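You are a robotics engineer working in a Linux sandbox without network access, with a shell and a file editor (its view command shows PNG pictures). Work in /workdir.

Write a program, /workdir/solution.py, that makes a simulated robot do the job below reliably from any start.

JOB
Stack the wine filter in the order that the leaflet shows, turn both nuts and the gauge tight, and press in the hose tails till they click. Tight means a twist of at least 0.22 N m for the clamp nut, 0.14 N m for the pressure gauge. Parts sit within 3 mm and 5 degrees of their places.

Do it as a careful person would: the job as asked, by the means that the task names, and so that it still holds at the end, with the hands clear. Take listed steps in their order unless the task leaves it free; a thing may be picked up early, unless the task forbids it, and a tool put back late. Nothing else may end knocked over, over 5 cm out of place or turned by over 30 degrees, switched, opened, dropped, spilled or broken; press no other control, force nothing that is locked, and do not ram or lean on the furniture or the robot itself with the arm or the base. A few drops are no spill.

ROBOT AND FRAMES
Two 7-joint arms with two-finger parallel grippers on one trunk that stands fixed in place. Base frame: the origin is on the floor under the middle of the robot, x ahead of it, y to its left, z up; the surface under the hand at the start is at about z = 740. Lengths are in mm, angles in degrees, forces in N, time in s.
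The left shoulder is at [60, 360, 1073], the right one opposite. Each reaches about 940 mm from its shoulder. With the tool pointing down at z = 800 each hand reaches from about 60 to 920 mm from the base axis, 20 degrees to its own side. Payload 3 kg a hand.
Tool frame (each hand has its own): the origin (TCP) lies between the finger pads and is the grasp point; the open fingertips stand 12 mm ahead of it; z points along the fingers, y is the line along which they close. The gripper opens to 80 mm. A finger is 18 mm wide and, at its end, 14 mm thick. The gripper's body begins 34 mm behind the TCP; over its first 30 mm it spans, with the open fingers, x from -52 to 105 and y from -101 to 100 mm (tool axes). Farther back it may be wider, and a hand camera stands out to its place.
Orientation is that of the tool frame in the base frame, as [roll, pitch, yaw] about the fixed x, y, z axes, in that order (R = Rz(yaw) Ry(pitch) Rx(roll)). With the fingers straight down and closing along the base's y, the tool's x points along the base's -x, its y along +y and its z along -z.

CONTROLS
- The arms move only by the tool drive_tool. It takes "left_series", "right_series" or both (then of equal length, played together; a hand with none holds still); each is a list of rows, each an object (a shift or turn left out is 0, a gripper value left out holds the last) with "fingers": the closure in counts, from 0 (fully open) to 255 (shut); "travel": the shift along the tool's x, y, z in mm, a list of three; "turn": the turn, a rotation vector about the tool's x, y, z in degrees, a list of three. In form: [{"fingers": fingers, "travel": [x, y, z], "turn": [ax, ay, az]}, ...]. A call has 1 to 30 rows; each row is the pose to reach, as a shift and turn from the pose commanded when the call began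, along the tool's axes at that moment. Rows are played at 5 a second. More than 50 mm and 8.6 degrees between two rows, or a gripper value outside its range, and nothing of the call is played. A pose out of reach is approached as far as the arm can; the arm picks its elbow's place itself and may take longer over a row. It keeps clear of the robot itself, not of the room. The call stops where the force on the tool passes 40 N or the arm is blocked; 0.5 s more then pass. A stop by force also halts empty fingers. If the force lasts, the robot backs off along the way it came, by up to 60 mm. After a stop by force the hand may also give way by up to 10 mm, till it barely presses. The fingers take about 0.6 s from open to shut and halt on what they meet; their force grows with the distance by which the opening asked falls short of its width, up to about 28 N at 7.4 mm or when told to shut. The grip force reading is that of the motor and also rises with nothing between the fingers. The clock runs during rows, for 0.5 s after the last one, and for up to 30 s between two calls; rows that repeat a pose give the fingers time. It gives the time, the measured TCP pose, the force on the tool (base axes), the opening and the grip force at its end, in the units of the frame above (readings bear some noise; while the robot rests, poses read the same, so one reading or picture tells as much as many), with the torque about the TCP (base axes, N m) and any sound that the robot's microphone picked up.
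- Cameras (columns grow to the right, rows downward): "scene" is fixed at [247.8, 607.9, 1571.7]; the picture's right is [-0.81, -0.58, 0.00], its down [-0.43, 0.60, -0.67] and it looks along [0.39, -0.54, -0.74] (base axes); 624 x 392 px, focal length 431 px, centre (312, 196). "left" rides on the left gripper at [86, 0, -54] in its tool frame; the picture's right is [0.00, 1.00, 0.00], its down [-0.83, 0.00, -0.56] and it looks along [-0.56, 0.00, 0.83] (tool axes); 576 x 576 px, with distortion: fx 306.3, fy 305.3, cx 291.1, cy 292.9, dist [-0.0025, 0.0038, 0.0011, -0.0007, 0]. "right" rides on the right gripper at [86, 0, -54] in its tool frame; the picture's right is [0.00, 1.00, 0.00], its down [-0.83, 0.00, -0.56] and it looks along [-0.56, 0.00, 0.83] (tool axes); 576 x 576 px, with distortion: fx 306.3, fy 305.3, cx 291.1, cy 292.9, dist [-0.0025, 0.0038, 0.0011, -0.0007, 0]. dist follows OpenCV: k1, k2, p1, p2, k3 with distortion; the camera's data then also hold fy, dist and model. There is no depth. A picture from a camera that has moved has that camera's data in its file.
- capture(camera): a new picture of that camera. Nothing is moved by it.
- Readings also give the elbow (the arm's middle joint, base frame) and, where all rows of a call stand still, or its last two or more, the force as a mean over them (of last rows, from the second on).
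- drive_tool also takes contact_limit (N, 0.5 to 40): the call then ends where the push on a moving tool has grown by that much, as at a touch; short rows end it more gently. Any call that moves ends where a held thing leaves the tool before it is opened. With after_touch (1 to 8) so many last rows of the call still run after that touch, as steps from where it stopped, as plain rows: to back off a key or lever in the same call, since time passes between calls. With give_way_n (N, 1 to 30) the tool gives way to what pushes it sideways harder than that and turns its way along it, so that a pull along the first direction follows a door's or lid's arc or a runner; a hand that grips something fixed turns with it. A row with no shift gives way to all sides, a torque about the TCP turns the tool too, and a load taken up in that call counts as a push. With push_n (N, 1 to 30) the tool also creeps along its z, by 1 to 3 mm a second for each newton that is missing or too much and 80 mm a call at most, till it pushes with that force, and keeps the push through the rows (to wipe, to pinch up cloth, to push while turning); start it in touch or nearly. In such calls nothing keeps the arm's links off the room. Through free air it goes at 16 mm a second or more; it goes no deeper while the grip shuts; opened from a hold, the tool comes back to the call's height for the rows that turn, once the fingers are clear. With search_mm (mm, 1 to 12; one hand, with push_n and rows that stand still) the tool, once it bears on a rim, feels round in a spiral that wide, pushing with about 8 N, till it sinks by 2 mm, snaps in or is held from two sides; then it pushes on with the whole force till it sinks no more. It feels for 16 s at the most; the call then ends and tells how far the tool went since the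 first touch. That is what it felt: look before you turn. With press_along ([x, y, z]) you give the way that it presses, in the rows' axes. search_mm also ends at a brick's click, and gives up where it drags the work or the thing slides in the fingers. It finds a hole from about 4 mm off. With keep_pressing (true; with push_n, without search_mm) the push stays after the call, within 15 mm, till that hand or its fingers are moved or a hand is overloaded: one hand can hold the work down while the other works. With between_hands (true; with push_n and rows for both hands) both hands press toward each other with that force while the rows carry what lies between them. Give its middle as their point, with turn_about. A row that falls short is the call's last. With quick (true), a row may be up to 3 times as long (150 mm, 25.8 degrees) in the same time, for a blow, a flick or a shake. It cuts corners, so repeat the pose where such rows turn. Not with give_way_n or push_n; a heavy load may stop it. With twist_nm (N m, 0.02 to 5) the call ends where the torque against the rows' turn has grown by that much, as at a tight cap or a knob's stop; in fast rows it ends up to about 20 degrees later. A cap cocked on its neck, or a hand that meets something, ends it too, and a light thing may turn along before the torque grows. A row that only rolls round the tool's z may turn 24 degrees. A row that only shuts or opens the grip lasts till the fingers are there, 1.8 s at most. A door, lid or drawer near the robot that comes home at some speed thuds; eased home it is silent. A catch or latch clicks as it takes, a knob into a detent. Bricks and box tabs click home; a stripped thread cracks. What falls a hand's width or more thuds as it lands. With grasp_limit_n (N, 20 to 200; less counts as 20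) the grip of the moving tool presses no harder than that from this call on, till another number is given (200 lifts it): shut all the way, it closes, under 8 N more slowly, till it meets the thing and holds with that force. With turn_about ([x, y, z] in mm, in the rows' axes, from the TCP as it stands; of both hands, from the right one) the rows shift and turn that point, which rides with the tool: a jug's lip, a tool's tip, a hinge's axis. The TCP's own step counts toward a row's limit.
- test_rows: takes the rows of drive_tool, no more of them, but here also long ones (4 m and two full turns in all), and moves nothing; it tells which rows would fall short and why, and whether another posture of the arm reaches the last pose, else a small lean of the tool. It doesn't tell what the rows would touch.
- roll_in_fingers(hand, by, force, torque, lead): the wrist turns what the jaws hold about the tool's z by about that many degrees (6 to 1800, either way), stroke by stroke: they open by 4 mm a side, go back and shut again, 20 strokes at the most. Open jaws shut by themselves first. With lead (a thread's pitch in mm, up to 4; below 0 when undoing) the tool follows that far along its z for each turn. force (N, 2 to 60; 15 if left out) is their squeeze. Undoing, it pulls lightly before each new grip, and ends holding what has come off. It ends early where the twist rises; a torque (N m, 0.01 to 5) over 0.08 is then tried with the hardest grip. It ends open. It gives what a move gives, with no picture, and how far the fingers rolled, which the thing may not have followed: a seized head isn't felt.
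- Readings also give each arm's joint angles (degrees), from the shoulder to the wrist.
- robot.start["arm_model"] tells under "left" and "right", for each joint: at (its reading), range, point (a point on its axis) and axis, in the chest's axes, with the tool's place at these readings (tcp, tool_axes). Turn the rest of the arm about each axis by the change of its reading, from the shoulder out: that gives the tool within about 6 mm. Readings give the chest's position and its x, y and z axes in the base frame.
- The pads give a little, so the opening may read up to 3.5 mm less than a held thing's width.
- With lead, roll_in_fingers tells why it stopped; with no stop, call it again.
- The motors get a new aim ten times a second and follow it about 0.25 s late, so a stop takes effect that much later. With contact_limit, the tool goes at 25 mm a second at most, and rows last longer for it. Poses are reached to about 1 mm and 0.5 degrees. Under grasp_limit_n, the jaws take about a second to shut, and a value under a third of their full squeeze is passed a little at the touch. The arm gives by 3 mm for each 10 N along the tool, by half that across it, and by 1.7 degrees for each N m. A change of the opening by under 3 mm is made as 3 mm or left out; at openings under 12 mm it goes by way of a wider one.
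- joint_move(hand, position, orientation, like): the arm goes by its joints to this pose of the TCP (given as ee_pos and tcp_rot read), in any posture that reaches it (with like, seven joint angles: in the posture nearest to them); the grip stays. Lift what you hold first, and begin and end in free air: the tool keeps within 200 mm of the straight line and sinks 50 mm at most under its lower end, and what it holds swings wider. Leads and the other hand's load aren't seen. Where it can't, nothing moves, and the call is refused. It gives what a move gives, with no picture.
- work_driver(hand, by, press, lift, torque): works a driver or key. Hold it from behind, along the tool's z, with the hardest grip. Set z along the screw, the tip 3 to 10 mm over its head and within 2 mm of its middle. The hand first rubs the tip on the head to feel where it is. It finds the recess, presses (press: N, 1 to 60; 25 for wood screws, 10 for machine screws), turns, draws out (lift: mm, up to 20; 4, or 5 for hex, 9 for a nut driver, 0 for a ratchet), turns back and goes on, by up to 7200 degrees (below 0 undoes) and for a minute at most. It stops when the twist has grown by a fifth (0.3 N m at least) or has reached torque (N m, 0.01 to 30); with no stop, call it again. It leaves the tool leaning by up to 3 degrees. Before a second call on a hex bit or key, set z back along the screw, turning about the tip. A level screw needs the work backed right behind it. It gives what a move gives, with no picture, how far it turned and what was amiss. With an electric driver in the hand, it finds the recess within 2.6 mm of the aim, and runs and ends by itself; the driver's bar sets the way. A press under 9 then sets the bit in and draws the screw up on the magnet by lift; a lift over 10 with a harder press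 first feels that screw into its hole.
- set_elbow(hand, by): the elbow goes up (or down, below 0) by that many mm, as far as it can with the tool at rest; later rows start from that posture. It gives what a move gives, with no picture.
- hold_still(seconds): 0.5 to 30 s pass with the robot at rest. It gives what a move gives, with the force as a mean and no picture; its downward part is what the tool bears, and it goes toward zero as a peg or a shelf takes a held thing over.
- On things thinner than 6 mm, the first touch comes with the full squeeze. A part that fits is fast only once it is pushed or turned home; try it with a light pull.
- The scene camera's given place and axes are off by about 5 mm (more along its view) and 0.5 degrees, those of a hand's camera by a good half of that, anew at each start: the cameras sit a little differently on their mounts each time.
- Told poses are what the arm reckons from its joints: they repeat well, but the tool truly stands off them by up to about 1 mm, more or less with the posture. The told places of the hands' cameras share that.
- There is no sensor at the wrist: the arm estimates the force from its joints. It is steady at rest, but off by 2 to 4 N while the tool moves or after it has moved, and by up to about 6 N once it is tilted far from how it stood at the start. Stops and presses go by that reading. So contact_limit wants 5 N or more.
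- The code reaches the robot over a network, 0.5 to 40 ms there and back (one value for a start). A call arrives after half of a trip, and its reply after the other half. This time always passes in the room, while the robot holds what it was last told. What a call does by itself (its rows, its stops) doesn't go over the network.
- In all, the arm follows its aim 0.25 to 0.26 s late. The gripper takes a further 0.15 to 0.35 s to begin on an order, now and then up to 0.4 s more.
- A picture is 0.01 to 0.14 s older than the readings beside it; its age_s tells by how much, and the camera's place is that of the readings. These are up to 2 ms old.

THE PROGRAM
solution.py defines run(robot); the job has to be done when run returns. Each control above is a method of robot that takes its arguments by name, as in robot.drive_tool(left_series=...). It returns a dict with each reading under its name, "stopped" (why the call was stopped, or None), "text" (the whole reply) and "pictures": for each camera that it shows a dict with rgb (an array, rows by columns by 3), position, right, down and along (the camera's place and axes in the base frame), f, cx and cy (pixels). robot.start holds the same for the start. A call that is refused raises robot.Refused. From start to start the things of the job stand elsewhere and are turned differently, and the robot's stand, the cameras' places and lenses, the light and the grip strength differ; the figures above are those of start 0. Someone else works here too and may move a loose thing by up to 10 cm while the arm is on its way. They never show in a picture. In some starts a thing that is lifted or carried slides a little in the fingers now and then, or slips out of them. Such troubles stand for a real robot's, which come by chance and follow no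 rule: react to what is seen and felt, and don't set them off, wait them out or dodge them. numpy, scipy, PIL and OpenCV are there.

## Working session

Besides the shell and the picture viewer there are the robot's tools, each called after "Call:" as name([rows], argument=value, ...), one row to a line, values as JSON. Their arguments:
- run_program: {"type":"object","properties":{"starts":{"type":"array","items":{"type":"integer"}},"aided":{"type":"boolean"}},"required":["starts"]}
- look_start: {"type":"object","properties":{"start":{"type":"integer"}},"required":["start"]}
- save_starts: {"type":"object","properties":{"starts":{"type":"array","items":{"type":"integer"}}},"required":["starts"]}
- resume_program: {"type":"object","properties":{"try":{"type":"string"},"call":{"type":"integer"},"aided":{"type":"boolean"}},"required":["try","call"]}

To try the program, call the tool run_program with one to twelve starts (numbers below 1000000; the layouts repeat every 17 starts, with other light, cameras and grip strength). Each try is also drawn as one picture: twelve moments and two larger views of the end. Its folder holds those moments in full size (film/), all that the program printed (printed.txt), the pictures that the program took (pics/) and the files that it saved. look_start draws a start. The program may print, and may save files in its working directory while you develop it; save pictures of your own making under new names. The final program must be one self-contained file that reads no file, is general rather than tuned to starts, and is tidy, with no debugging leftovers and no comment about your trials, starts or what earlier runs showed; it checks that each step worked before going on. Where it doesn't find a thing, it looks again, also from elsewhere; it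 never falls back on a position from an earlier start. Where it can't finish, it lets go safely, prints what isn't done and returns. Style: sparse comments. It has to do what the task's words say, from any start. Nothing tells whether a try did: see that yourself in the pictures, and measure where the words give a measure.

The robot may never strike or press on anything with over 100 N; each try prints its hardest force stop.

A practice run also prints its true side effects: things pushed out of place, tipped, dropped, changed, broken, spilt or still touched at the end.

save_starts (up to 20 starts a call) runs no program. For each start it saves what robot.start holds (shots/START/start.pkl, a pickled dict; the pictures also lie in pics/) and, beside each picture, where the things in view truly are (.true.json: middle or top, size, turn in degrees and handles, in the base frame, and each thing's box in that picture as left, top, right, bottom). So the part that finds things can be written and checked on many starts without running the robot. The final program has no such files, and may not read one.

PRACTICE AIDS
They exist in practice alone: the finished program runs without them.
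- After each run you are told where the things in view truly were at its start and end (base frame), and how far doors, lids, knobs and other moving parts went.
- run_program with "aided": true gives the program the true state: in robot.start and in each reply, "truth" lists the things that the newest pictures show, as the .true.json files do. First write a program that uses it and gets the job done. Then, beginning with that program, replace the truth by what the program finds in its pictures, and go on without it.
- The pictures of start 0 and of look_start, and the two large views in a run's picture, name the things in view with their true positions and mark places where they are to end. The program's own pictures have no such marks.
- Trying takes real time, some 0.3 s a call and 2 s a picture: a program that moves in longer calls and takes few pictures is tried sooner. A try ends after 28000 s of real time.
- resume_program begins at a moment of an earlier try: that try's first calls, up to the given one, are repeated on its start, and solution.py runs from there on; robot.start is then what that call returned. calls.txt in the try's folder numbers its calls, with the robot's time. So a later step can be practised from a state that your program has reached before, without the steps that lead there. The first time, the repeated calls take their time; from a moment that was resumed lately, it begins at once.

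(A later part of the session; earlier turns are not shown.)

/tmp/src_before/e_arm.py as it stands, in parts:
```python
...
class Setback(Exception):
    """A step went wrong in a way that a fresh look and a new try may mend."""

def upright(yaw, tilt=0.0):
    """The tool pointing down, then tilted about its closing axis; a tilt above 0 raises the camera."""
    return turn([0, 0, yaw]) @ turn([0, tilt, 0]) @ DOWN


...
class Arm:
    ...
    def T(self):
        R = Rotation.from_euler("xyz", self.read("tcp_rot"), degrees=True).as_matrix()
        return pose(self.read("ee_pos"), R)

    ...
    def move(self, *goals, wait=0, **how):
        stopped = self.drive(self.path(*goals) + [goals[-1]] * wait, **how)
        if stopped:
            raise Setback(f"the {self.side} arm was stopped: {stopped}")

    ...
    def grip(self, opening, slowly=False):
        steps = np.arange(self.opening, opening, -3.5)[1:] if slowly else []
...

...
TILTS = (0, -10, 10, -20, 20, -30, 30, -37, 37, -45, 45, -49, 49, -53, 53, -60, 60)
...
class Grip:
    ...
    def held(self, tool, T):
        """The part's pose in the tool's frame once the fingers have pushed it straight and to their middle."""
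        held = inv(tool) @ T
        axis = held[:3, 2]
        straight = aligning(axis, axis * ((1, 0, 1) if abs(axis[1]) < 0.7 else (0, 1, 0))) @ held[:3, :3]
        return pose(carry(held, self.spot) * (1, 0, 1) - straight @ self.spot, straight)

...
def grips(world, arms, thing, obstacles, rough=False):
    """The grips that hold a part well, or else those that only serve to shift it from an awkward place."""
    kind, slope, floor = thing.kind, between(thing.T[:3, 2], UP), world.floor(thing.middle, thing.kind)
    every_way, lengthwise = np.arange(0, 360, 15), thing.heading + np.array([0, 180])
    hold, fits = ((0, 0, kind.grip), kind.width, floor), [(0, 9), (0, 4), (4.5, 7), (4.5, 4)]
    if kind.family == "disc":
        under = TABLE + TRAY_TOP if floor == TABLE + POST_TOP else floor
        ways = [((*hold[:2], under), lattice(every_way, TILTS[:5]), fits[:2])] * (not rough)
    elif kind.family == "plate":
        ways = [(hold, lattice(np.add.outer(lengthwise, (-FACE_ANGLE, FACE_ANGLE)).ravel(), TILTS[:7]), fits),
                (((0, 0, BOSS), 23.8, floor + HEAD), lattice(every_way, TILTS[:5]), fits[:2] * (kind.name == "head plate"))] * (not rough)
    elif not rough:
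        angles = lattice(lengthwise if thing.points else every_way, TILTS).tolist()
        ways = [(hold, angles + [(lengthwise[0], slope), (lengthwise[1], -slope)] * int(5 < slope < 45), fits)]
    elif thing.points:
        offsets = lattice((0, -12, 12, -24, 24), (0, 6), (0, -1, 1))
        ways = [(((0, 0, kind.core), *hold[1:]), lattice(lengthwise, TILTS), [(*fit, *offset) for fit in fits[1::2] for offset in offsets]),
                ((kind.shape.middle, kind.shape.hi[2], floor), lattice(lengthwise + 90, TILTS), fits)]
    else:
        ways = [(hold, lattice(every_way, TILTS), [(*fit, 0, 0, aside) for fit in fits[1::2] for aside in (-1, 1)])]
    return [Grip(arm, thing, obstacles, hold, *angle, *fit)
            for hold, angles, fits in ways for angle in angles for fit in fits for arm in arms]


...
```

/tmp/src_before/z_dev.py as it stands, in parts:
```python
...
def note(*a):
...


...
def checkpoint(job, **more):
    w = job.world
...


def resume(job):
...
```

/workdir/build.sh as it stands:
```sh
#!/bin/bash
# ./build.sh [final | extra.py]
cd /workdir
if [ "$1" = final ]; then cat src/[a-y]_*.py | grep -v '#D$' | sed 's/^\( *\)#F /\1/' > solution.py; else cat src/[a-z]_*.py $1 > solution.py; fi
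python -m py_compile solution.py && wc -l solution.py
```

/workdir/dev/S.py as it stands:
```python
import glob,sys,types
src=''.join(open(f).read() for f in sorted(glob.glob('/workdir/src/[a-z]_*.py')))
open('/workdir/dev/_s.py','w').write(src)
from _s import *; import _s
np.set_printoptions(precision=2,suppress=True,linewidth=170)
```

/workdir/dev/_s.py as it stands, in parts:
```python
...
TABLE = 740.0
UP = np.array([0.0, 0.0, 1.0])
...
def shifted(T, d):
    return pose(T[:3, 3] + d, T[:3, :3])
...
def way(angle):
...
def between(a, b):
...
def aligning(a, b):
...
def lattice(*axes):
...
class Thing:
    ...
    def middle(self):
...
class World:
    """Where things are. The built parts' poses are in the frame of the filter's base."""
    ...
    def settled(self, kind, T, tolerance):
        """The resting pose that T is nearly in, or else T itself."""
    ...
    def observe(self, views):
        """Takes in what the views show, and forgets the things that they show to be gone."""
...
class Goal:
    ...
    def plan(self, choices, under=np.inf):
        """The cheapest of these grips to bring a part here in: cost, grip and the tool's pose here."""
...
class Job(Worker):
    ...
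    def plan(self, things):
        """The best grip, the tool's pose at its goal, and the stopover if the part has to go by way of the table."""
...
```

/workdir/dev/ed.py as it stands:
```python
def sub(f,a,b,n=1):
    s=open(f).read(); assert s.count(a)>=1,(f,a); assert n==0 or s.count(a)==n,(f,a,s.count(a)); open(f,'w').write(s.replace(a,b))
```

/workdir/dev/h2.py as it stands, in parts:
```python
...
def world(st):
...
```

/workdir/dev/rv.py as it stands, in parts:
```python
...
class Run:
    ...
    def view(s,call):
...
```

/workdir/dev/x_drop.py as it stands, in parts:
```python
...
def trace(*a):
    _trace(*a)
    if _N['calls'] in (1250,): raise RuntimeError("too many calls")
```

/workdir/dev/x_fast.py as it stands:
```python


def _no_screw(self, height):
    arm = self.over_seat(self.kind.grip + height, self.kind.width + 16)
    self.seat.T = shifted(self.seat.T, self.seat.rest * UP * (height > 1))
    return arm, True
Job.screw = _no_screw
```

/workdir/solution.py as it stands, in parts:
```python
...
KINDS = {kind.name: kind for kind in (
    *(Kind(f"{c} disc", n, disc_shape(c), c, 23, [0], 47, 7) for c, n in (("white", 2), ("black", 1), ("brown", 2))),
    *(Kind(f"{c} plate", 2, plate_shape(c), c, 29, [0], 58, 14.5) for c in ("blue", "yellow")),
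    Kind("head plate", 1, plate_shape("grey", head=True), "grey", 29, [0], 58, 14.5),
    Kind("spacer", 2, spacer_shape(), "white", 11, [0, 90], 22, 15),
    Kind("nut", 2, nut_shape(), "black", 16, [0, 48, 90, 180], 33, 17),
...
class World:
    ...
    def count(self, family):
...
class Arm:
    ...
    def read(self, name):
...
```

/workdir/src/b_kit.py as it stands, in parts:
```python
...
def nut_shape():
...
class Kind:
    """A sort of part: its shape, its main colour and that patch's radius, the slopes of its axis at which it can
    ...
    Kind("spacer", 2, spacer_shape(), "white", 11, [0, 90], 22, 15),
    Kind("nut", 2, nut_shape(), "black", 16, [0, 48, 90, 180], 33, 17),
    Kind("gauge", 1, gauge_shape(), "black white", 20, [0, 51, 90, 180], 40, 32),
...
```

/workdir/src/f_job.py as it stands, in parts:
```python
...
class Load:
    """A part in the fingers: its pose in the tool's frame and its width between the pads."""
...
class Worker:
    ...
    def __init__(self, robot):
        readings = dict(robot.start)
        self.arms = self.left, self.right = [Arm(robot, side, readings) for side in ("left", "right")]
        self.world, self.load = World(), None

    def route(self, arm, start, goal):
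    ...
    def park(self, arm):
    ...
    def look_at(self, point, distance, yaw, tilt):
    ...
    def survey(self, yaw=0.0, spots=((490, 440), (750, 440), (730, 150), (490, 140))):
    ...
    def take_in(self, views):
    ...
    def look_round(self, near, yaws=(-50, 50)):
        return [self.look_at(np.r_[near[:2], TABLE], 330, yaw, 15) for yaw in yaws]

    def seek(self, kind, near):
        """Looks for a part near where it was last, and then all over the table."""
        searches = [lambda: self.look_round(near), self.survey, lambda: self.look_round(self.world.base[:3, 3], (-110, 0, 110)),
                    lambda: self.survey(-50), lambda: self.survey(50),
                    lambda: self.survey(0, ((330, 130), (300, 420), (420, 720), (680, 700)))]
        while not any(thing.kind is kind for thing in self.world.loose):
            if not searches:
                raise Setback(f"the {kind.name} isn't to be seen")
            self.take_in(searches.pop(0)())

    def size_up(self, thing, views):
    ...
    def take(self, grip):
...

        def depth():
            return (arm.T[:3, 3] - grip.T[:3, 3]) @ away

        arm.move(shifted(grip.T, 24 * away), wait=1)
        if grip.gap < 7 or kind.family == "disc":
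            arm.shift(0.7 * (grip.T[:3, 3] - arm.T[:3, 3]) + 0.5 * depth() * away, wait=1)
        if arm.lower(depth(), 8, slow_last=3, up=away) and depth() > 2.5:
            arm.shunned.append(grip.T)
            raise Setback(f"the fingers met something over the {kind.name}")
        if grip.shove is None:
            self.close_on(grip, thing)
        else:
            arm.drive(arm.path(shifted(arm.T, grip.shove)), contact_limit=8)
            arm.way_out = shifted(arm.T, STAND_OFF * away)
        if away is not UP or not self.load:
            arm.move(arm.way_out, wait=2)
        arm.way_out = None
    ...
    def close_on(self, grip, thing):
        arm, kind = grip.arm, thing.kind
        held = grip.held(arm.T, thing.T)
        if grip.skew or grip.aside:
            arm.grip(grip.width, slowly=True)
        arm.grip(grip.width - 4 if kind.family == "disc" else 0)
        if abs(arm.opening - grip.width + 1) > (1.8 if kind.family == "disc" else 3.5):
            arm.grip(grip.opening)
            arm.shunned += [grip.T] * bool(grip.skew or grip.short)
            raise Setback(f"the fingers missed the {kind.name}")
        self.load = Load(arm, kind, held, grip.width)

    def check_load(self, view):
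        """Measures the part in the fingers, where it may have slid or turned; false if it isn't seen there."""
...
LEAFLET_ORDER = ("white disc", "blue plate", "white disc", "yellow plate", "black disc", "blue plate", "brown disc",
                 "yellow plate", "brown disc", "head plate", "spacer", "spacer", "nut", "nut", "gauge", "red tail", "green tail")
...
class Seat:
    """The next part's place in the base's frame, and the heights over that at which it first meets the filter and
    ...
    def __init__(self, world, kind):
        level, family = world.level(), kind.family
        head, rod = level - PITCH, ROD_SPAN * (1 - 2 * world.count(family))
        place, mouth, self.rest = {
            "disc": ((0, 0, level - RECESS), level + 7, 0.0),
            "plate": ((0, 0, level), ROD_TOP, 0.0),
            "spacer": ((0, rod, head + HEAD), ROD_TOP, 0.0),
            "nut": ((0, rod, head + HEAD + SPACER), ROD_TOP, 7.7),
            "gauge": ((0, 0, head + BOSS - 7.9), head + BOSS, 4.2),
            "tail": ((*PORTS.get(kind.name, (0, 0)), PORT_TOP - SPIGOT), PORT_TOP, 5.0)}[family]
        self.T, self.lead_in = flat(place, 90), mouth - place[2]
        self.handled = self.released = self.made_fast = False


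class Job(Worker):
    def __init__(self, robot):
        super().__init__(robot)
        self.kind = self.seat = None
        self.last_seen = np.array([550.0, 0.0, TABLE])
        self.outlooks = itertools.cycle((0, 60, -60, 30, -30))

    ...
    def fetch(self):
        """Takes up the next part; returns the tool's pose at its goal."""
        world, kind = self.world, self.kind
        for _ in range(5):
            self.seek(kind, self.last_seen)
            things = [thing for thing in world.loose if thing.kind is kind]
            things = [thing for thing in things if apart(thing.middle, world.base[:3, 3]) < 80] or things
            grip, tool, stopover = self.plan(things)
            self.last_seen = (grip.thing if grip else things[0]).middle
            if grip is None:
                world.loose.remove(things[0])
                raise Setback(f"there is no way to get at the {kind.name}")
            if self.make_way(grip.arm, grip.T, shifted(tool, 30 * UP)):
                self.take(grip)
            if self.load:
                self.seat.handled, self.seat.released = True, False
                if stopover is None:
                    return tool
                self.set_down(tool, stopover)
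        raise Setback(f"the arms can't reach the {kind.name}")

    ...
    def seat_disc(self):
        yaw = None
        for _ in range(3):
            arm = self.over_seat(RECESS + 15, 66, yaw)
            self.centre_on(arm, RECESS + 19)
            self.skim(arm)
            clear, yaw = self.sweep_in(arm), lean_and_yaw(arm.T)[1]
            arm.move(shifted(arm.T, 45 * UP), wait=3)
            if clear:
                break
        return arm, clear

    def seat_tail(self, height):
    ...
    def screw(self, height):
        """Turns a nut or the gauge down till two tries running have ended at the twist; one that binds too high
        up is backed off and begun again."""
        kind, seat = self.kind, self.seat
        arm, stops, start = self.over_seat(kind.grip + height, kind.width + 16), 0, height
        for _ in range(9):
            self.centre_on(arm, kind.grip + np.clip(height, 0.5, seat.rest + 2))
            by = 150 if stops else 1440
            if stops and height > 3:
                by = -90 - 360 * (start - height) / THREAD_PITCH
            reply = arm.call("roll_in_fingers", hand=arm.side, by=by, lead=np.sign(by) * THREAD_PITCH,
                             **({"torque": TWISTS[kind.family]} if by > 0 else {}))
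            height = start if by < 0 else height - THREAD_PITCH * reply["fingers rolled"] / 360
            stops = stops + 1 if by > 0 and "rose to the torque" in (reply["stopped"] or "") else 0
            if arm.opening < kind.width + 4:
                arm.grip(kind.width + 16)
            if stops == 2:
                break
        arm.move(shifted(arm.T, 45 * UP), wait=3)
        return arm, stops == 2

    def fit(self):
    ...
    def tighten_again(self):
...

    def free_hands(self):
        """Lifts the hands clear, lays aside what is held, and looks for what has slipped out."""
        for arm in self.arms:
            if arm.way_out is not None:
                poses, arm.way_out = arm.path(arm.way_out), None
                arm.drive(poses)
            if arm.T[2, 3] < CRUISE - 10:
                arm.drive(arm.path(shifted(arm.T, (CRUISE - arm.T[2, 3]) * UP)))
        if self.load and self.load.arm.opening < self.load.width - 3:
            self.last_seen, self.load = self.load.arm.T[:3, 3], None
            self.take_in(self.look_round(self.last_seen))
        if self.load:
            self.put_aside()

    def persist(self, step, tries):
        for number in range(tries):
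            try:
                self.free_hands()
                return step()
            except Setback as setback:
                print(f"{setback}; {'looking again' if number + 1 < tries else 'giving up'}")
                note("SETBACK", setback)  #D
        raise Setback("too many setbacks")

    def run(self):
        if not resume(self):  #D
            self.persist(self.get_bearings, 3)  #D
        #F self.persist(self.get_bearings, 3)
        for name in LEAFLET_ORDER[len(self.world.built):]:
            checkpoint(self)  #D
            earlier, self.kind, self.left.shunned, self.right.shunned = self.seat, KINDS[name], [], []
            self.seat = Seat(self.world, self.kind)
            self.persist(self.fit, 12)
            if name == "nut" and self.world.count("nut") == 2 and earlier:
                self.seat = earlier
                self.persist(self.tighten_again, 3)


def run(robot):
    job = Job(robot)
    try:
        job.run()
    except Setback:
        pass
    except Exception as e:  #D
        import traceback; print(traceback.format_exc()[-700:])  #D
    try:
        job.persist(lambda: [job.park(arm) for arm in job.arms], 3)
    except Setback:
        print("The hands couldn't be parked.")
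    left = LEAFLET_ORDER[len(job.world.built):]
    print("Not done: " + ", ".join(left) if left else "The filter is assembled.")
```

```bash
cd /workdir; cat > dev/e1.py <<'E'
from ed import sub
B,E_,F='/workdir/src/b_kit.py','/workdir/src/e_arm.py','/workdir/src/f_job.py'
sub(B,'Kind("nut", 2, nut_shape(), "black", 16','Kind("nut", 2, nut_shape(), "black brass", 16')
sub(E_,'''        axis = held[:3, 2]
        straight = aligning(axis, axis * ((1, 0, 1) if abs(axis[1]) < 0.7 else (0, 1, 0))) @ held[:3, :3]
''','''        axis = held[:3, 2]
        straight = aligning(axis, axis * ((1, 0, 1) if abs(axis[1]) < 0.6 else (0, 1, 0) if abs(axis[1]) > 0.9 else 1)) @ held[:3, :3]
''')
sub(E_,'''        offsets = lattice((0, -12, 12, -24, 24), (0, 6), (0, -1, 1))
        ways = [(((0, 0, kind.core), *hold[1:]), lattice(lengthwise, TILTS), [(*fit, *offset) for fit in fits[1::2] for offset in offsets]),
                ((kind.shape.middle, kind.shape.hi[2], floor), lattice(lengthwise + 90, TILTS), fits)]
''','''        offsets, ahead = lattice((0, -12, 12, -24, 24), (0, 6), (0, -1, 1)), way(thing.heading) @ thing.T[:3, :3]
        length = kind.shape.points @ ahead
        by_the_ends = UP * (length.max() + length.min()) / 2 / ahead[2], np.ptp(length), floor
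        ways = [(((0, 0, kind.core), *hold[1:]), lattice(lengthwise, TILTS), [(*fit, *offset) for fit in fits[1::2] for offset in offsets]),
                (by_the_ends, lattice(lengthwise + 90, TILTS), fits)]
''')
sub(E_,'''def upright(yaw''','''class Impasse(Exception):
    """No further try would help."""


def upright(yaw''')
sub(F,'''        self.world, self.load = World(), None
''','''        self.world, self.load, self.last_seen, self.searches = World(), None, None, []
''')
sub(F,'''        return [self.look_at(np.r_[near[:2], TABLE], 330, yaw, 15) for yaw in yaws]

    def seek(self, kind, near):
        """Looks for a part near where it was last, and then all over the table."""
        searches = [lambda: self.look_round(near), self.survey, lambda: self.look_round(self.world.base[:3, 3], (-110, 0, 110)),
                    lambda: self.survey(-50), lambda: self.survey(50),
                    lambda: self.survey(0, ((330, 130), (300, 420), (420, 720), (680, 700)))]
        while not any(thing.kind is kind for thing in self.world.loose):
            if not searches:
                raise Setback(f"the {kind.name} isn't to be seen")
            self.take_in(searches.pop(0)())
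''','''        point = np.r_[np.clip(near[:2], (300, -650), (820, 650)), TABLE]
        return [self.look_at(point, 330, yaw, 15) for yaw in yaws]

    def renew_searches(self):
        self.searches = 2 * [self.survey, lambda: self.look_round(self.world.base[:3, 3], (-110, 0, 110)),
                             lambda: self.survey(-50), lambda: self.survey(50),
                             lambda: self.survey(0, ((330, 130), (300, 420), (420, 720), (680, 700)))]

    def seek(self, kind):
        """Looks for a part near where it was last, and then all over the table."""
        while not any(thing.kind is kind for thing in self.world.loose):
            near, self.last_seen = self.last_seen, None
            if near is None and not self.searches:
                raise Impasse(f"the {kind.name} is nowhere to be seen")
            self.take_in(self.searches.pop(0)() if near is None else self.look_round(near))
''')
sub(F,'''            arm.shunned += [grip.T] * bool(grip.skew or grip.short)
''','''            arm.shunned.append(grip.T)
''')
sub(F,'''        self.load = Load(arm, kind, held, grip.width)
''','''        self.load = Load(arm, kind, held, grip.width)
        self.renew_searches()
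''')
sub(F,'''        self.last_seen = np.array([550.0, 0.0, TABLE])
''','')
sub(F,'self.seek(kind, self.last_seen)','self.seek(kind)')
sub(F,'''        self.handled = self.released = self.made_fast = False
''','''        self.handled = self.released = self.made_fast = False
        self.twists_left = 12
''')
sub(F,'''        for _ in range(9):
            self.centre_on''','''        while stops < 2 and seat.twists_left:
            seat.twists_left -= 1
            self.centre_on''')
sub(F,'''            if stops == 2:
                break
        arm.move(shifted(arm.T, 45 * UP), wait=3)
        return arm, stops == 2
''','''        arm.move(shifted(arm.T, 45 * UP), wait=3)
        if stops < 2:
            raise Impasse(f"the {kind.name} doesn't come tight")
        return arm, True
''')
E
cd dev; python e1.py; grep -n "tighten_again" -A3 ../src/f_job.py | head; (time python h8.py | tail -8) 2>&1
```

```text
617:    def tighten_again(self):
618-        if not self.screw(0.0)[1]:
619-            raise Setback("the first nut doesn't come tight")
620-
--
656:                self.persist(self.tighten_again, 3)
657-
658-
659-def run(robot):
159 13s 17 17
160 12s 17 17
161 12s 17 17
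164 13s 17 17
165 15s 17 17
   green tail [ 755.95 -110.71  750.8 ] slope 90 m 0.78 | was green tail [ 751.08 -119.2   750.8 ] 180 m 0.72
167 17s 17 17
168 16s 17 17

real	1m35.226s
user	3m3.023s
sys	0m1.015s
```

```bash
cd /workdir; cat > dev/e1.py <<'E'
from ed import sub
F='/workdir/src/f_job.py'
s=open(F).read()
i=s.index('    def tighten_again(self):'); j=s.index('    def free_hands(self):')
s=s[:i]+s[j:]
i=s.index('    def persist(self, step, tries):')
s=s[:i]+'''    def persist(self, step, tries):
        for _ in range(tries):
            try:
                self.free_hands()
                return step()
            except Setback as setback:
                print(f"Setback: {setback}.")
                note("SETBACK", setback)  #D
        raise Impasse("there were too many setbacks")

    def turn_to(self, kind):
        self.kind, self.seat, self.last_seen = kind, Seat(self.world, kind), None
        self.left.shunned, self.right.shunned = [], []
        self.renew_searches()

    def assemble(self):
        if not resume(self):  #D
            self.persist(self.get_bearings, 3)  #D
        for name in LEAFLET_ORDER[len(self.world.built):]:  #D
        #F self.persist(self.get_bearings, 3)
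        #F for name in LEAFLET_ORDER:
            checkpoint(self)  #D
            self.turn_to(KINDS[name])
            self.persist(self.fit, 12)
            if name == "nut" and self.world.count("nut") == 2:
                # The second nut squeezes the stack, which may ease the first.
                self.turn_to(self.kind)
                self.persist(lambda: self.screw(0.0), 3)


def run(robot):
    job = Job(robot)
    try:
        job.assemble()
    except Impasse as impasse:
        print(f"Giving up: {impasse}.")
    except Exception as e:  #D
        import traceback; print(traceback.format_exc()[-700:])  #D
    try:
        job.persist(lambda: [job.park(arm) for arm in job.arms], 3)
    except Impasse:
        print("The hands couldn't be parked.")
    undone = LEAFLET_ORDER[len(job.world.built):]
    print("Not done: " + ", ".join(undone) if undone else "The filter is assembled.")
'''
open(F,'w').write(s)
sub(F,'ROD_SPAN * (1 - 2 * world.count(family))','ROD_SPAN * (-1) ** world.count(family)')
E
cd dev; python e1.py; cd ..; sed -i '1s/^/\n\n/' src/z_dev.py; ./build.sh final; tail -75 solution.py; python -m pyflakes solution.py 2>&1 | head
```

```text
1834 solution.py
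        """One try at putting the next part on and making it fast."""
        world, kind, seat = self.world, self.kind, self.seat
        family = kind.family
        found = self.find_on_seat() if seat.handled else None
        if found is None:
            found = self.find_on_seat(self.put_on())
        if found is None:
            raise Setback(f"the {kind.name} isn't on the filter")
        world.loose = [thing for thing in world.loose if apart(thing.middle, (world.base @ seat.T)[:3, 3]) > 12]
        if not seat.made_fast and self.is_down(found, seat.rest + 2):
            height = max(found[2, 3], 0)
            arm, seat.made_fast = (self.screw(height) if family in TWISTS else self.seat_tail(height) if family == "tail"
                                   else self.seat_disc() if family == "disc" else (None, True))
            if not seat.made_fast:
                raise Setback(f"the {kind.name} doesn't go home")
            seat.released, found = True, self.find_on_seat(arm)
        if found is None or not self.is_down(found):
            seat.made_fast = False
            if found is not None and not (family in TWISTS and self.is_down(found, seat.rest + 2)):
                seat.handled = False
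                world.loose.append(Thing(kind, world.base @ seat.T @ found, 0.9))
            raise Setback(f"the {kind.name} isn't down in its place")
        world.built.append(Thing(kind, seat.T))

    def free_hands(self):
        """Lifts the hands clear, lays aside what is held, and looks for what has slipped out."""
        for arm in self.arms:
            if arm.way_out is not None:
                poses, arm.way_out = arm.path(arm.way_out), None
                arm.drive(poses)
            if arm.T[2, 3] < CRUISE - 10:
                arm.drive(arm.path(shifted(arm.T, (CRUISE - arm.T[2, 3]) * UP)))
        if self.load and self.load.arm.opening < self.load.width - 3:
            self.last_seen, self.load = self.load.arm.T[:3, 3], None
            self.take_in(self.look_round(self.last_seen))
        if self.load:
            self.put_aside()

    def persist(self, step, tries):
        for _ in range(tries):
            try:
                self.free_hands()
                return step()
            except Setback as setback:
                print(f"Setback: {setback}.")
        raise Impasse("there were too many setbacks")

    def turn_to(self, kind):
        self.kind, self.seat, self.last_seen = kind, Seat(self.world, kind), None
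        self.left.shunned, self.right.shunned = [], []
        self.renew_searches()

    def assemble(self):
        self.persist(self.get_bearings, 3)
        for name in LEAFLET_ORDER:
            self.turn_to(KINDS[name])
            self.persist(self.fit, 12)
            if name == "nut" and self.world.count("nut") == 2:
                # The second nut squeezes the stack, which may ease the first.
                self.turn_to(self.kind)
                self.persist(lambda: self.screw(0.0), 3)


def run(robot):
    job = Job(robot)
    try:
        job.assemble()
    except Impasse as impasse:
        print(f"Giving up: {impasse}.")
    try:
        job.persist(lambda: [job.park(arm) for arm in job.arms], 3)
    except Impasse:
        print("The hands couldn't be parked.")
    undone = LEAFLET_ORDER[len(job.world.built):]
    print("Not done: " + ", ".join(undone) if undone else "The filter is assembled.")
python3.13: No module named pyflakes
```

```bash
cd /workdir; cat > dev/e1.py <<'E'
from ed import sub
F='/workdir/src/f_job.py'
sub(F,'''    except Impasse as impasse:
        print(f"Giving up: {impasse}.")
    except Exception as e:  #D
        import traceback; print(traceback.format_exc()[-700:])  #D
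''','''    except Exception as reason:
        print(f"Giving up: {reason}.")
        import traceback; print("" if isinstance(reason, Impasse) else traceback.format_exc()[-700:])  #D
''')
E
cd dev; python e1.py; cat h5.py | head -40; python t1.py 2>&1 | grep -v direct | head -50
```

```text
from rv import *
import time,_s
_s._log=sys.stdout
class R: start={}
r=Run('029_start155'); w=r.world(455); j=Job(R); j.world=w
j.kind=KINDS['gauge']; j.seat=Seat(w,j.kind)
w.loose=[t for t in w.loose if t.kind is not j.kind]
goal=j.goal(); obstacles=w.obstacles()
for s,T in j.stopovers(j.kind):
    c=goal.plan(grips(w,j.arms,Thing(j.kind,w.settled(j.kind,T,20)),obstacles))
    th=Thing(j.kind,j.kind.resting(np.array([480,0,TABLE]),180,0))
    f=j.table_goal(j.kind,T).plan(grips(w,j.arms,th,obstacles))
    print(T[:3,3].round(),round(between(T[:3,2],UP)),round(heading(T[:3,2])),'second',round(c[0],1),c[1] and (c[1].tilt,c[1].yaw),'first',round(f[0],1),f[1] and (f[1].tilt,f[1].yaw))
for name in ('gauge','nut'):
    w=r.world(455 if name=='gauge' else 380); j.world=w; j.kind=KINDS[name]; j.seat=Seat(w,j.kind); w.loose=[t for t in w.loose if t.kind is not j.kind]
    for slope,yaw in ((180,0),(90,0),(90,100),(j.kind.rests[1],0),(j.kind.rests[1],200)):
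        t0=time.time(); print(slope,end=' '); j.plan([Thing(j.kind,j.kind.resting(np.array([480,0,TABLE]),slope,yaw))]); print(round(time.time()-t0),'s')
[453, 456, 535, 537]
453 [445. 174.] 0.5042120244531774
    0 (array([597.2, 157.5, 750. ]), np.float64(0.49), (array([0.68]), array([1.])))
    48 (array([602.1, 158.9, 752.9]), np.float64(0.43), (array([0.68]), array([1.])))
    90 None
    180 (array([600.6, 164.5, 750. ]), np.float64(0.41), (array([0.69]), array([1.])))
456 [330. 379.] 0.4091973999309291
    0 (array([598.6, 157.8, 750. ]), np.float64(0.53), (array([0.67]), array([1.])))
    48 (array([603.2, 158.9, 752.9]), np.float64(0.42), (array([0.65]), array([1.])))
    90 (array([598.1, 156.7, 756. ]), np.float64(0.42), (array([0.7]), array([1.])))
    180 (array([601.9, 167. , 750. ]), np.float64(0.47), (array([0.79]), array([1.])))
456 [320. 385.] 0.3823508197890425
    0 (array([598.3, 157.5, 750. ]), np.float64(0.54), (array([0.67]), array([1.])))
    48 None
    90 (array([598. , 156.8, 756. ]), np.float64(0.41), (array([0.71]), array([1.])))
    180 (array([602.4, 168.3, 750. ]), np.float64(0.47), (array([0.75]), array([1.])))
535 [280. 273.] 0.3492109186924729
    0 (array([600.6, 160.4, 750. ]), np.float64(0.5), (array([0.54]), array([1.])))
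    48 (array([603.1, 161.6, 752.9]), np.float64(0.43), (array([0.51]), array([1.])))
    90 (array([601.7, 158.7, 756. ]), np.float64(0.35), (array([0.61]), array([1.])))
    180 (array([600.5, 163.7, 750. ]), np.float64(0.67), (array([0.79]), array([1.])))
535 [303. 272.] 0.3171477160440045
    0 (array([601.8, 157.4, 750. ]), np.float64(0.47), (array([0.6]), array([1.])))
    48 (array([601.2, 161.3, 752.9]), np.float64(0.35), (array([0.58]), array([1.])))
    90 None
    180 (array([600.5, 163.7, 750. ]), np.float64(0.67), (array([0.79]), array([1.])))
537 [273. 332.] 0.32635161055597756
    0 None
    48 None
    90 None
    180 (array([600.2, 163.4, 750. ]), np.float64(0.57), (array([0.87]), array([1.])))
537 [313. 332.] 0.3171852994956173
    0 None
    48 None
    90 None
    180 (array([600.2, 163.3, 750. ]), np.float64(0.57), (array([0.87]), array([1.])))
```

```bash
cd /workdir/dev; cat > t3.py <<'E'
from rv import *
import time,_s
_s._log=sys.stdout
class R: start={}
r=Run('030_start179')
for calls in ([453,456],[535],[537]):
    w=r.world(calls[0]); w.observe([r.view(c) for c in calls])
    print(calls,[(t.middle.round(1),round(between(t.T[:3,2],UP)),round(t.merit,2)) for t in w.loose if t.kind.name=='nut'])
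r=Run('030_start157'); w=r.world(590); j=Job(R); j.world=w
w.loose=[t for t in w.loose if t.kind.name!='gauge']; w.observe([r.view(588)])
j.turn_to(KINDS['gauge']); th=[t for t in w.loose if t.kind is j.kind]
t0=time.time(); g,tool,stop=j.plan(th); print(time.time()-t0, g.spot, g.held(g.T,g.thing.T).round(2))
w.loose=[t for t in w.loose if t.kind is not j.kind]
j.plan([Thing(j.kind,w.settled(j.kind,stop,20))])
E
python t3.py | cut -c1-420
```

```text
[453, 456] [(array([ 678. , -415.4,  750. ]), 0, np.float64(0.85)), (array([598.4, 157.6, 750. ]), 0, np.float64(0.53))]
[535] [(array([600.5, 163.7, 750. ]), 180, np.float64(0.68))]
[537] [(array([600.2, 163.3, 750. ]), 180, np.float64(0.58))]
[0|0] PLAN gauge 29.54 left [758.38  86.44 759.76]y-157.5l[-3.83  9.24] {'width': 45.7, 'lift': 0.0, 'gap': 9.0, 'skew': 0.0, 'short': 0.0, 'aside': 0.0, 'opening': 63.7} [0. 0. 1.] None [436.62  -3.38 759.76]y-57.7l[3.83 4.48] stopover [450.72  10.72 743.61]r[  59.16   24.51 -124.03]
14.203450679779053 [ 0.    0.   25.65] [[ 0.13 -0.98 -0.11  2.8 ]
 [-0.63 -0.   -0.78 19.94]
 [ 0.77  0.17 -0.62 15.9 ]
 [ 0.    0.    0.    1.  ]]
[0|0] PLAN gauge 7.82 left [433.13  -6.87 763.75]y-135.0l[ 31.82 -31.82] {'width': 40.0, 'lift': 0.0, 'gap': 9.0, 'skew': 0.0, 'short': 0.0, 'aside': 0.0, 'opening': 58.0} [0. 0. 1.] None [662.96  50.19 885.87]y-52.5l[-4.78 -3.67] stopover None
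```

```bash
cd /workdir; sed -i "s/in (1250,)/in (1000,)/" dev/x_drop.py; cat dev/x_fast.py dev/x_drop.py > dev/x_both.py; ./build.sh dev/x_both.py
```

```text
1983 solution.py
```

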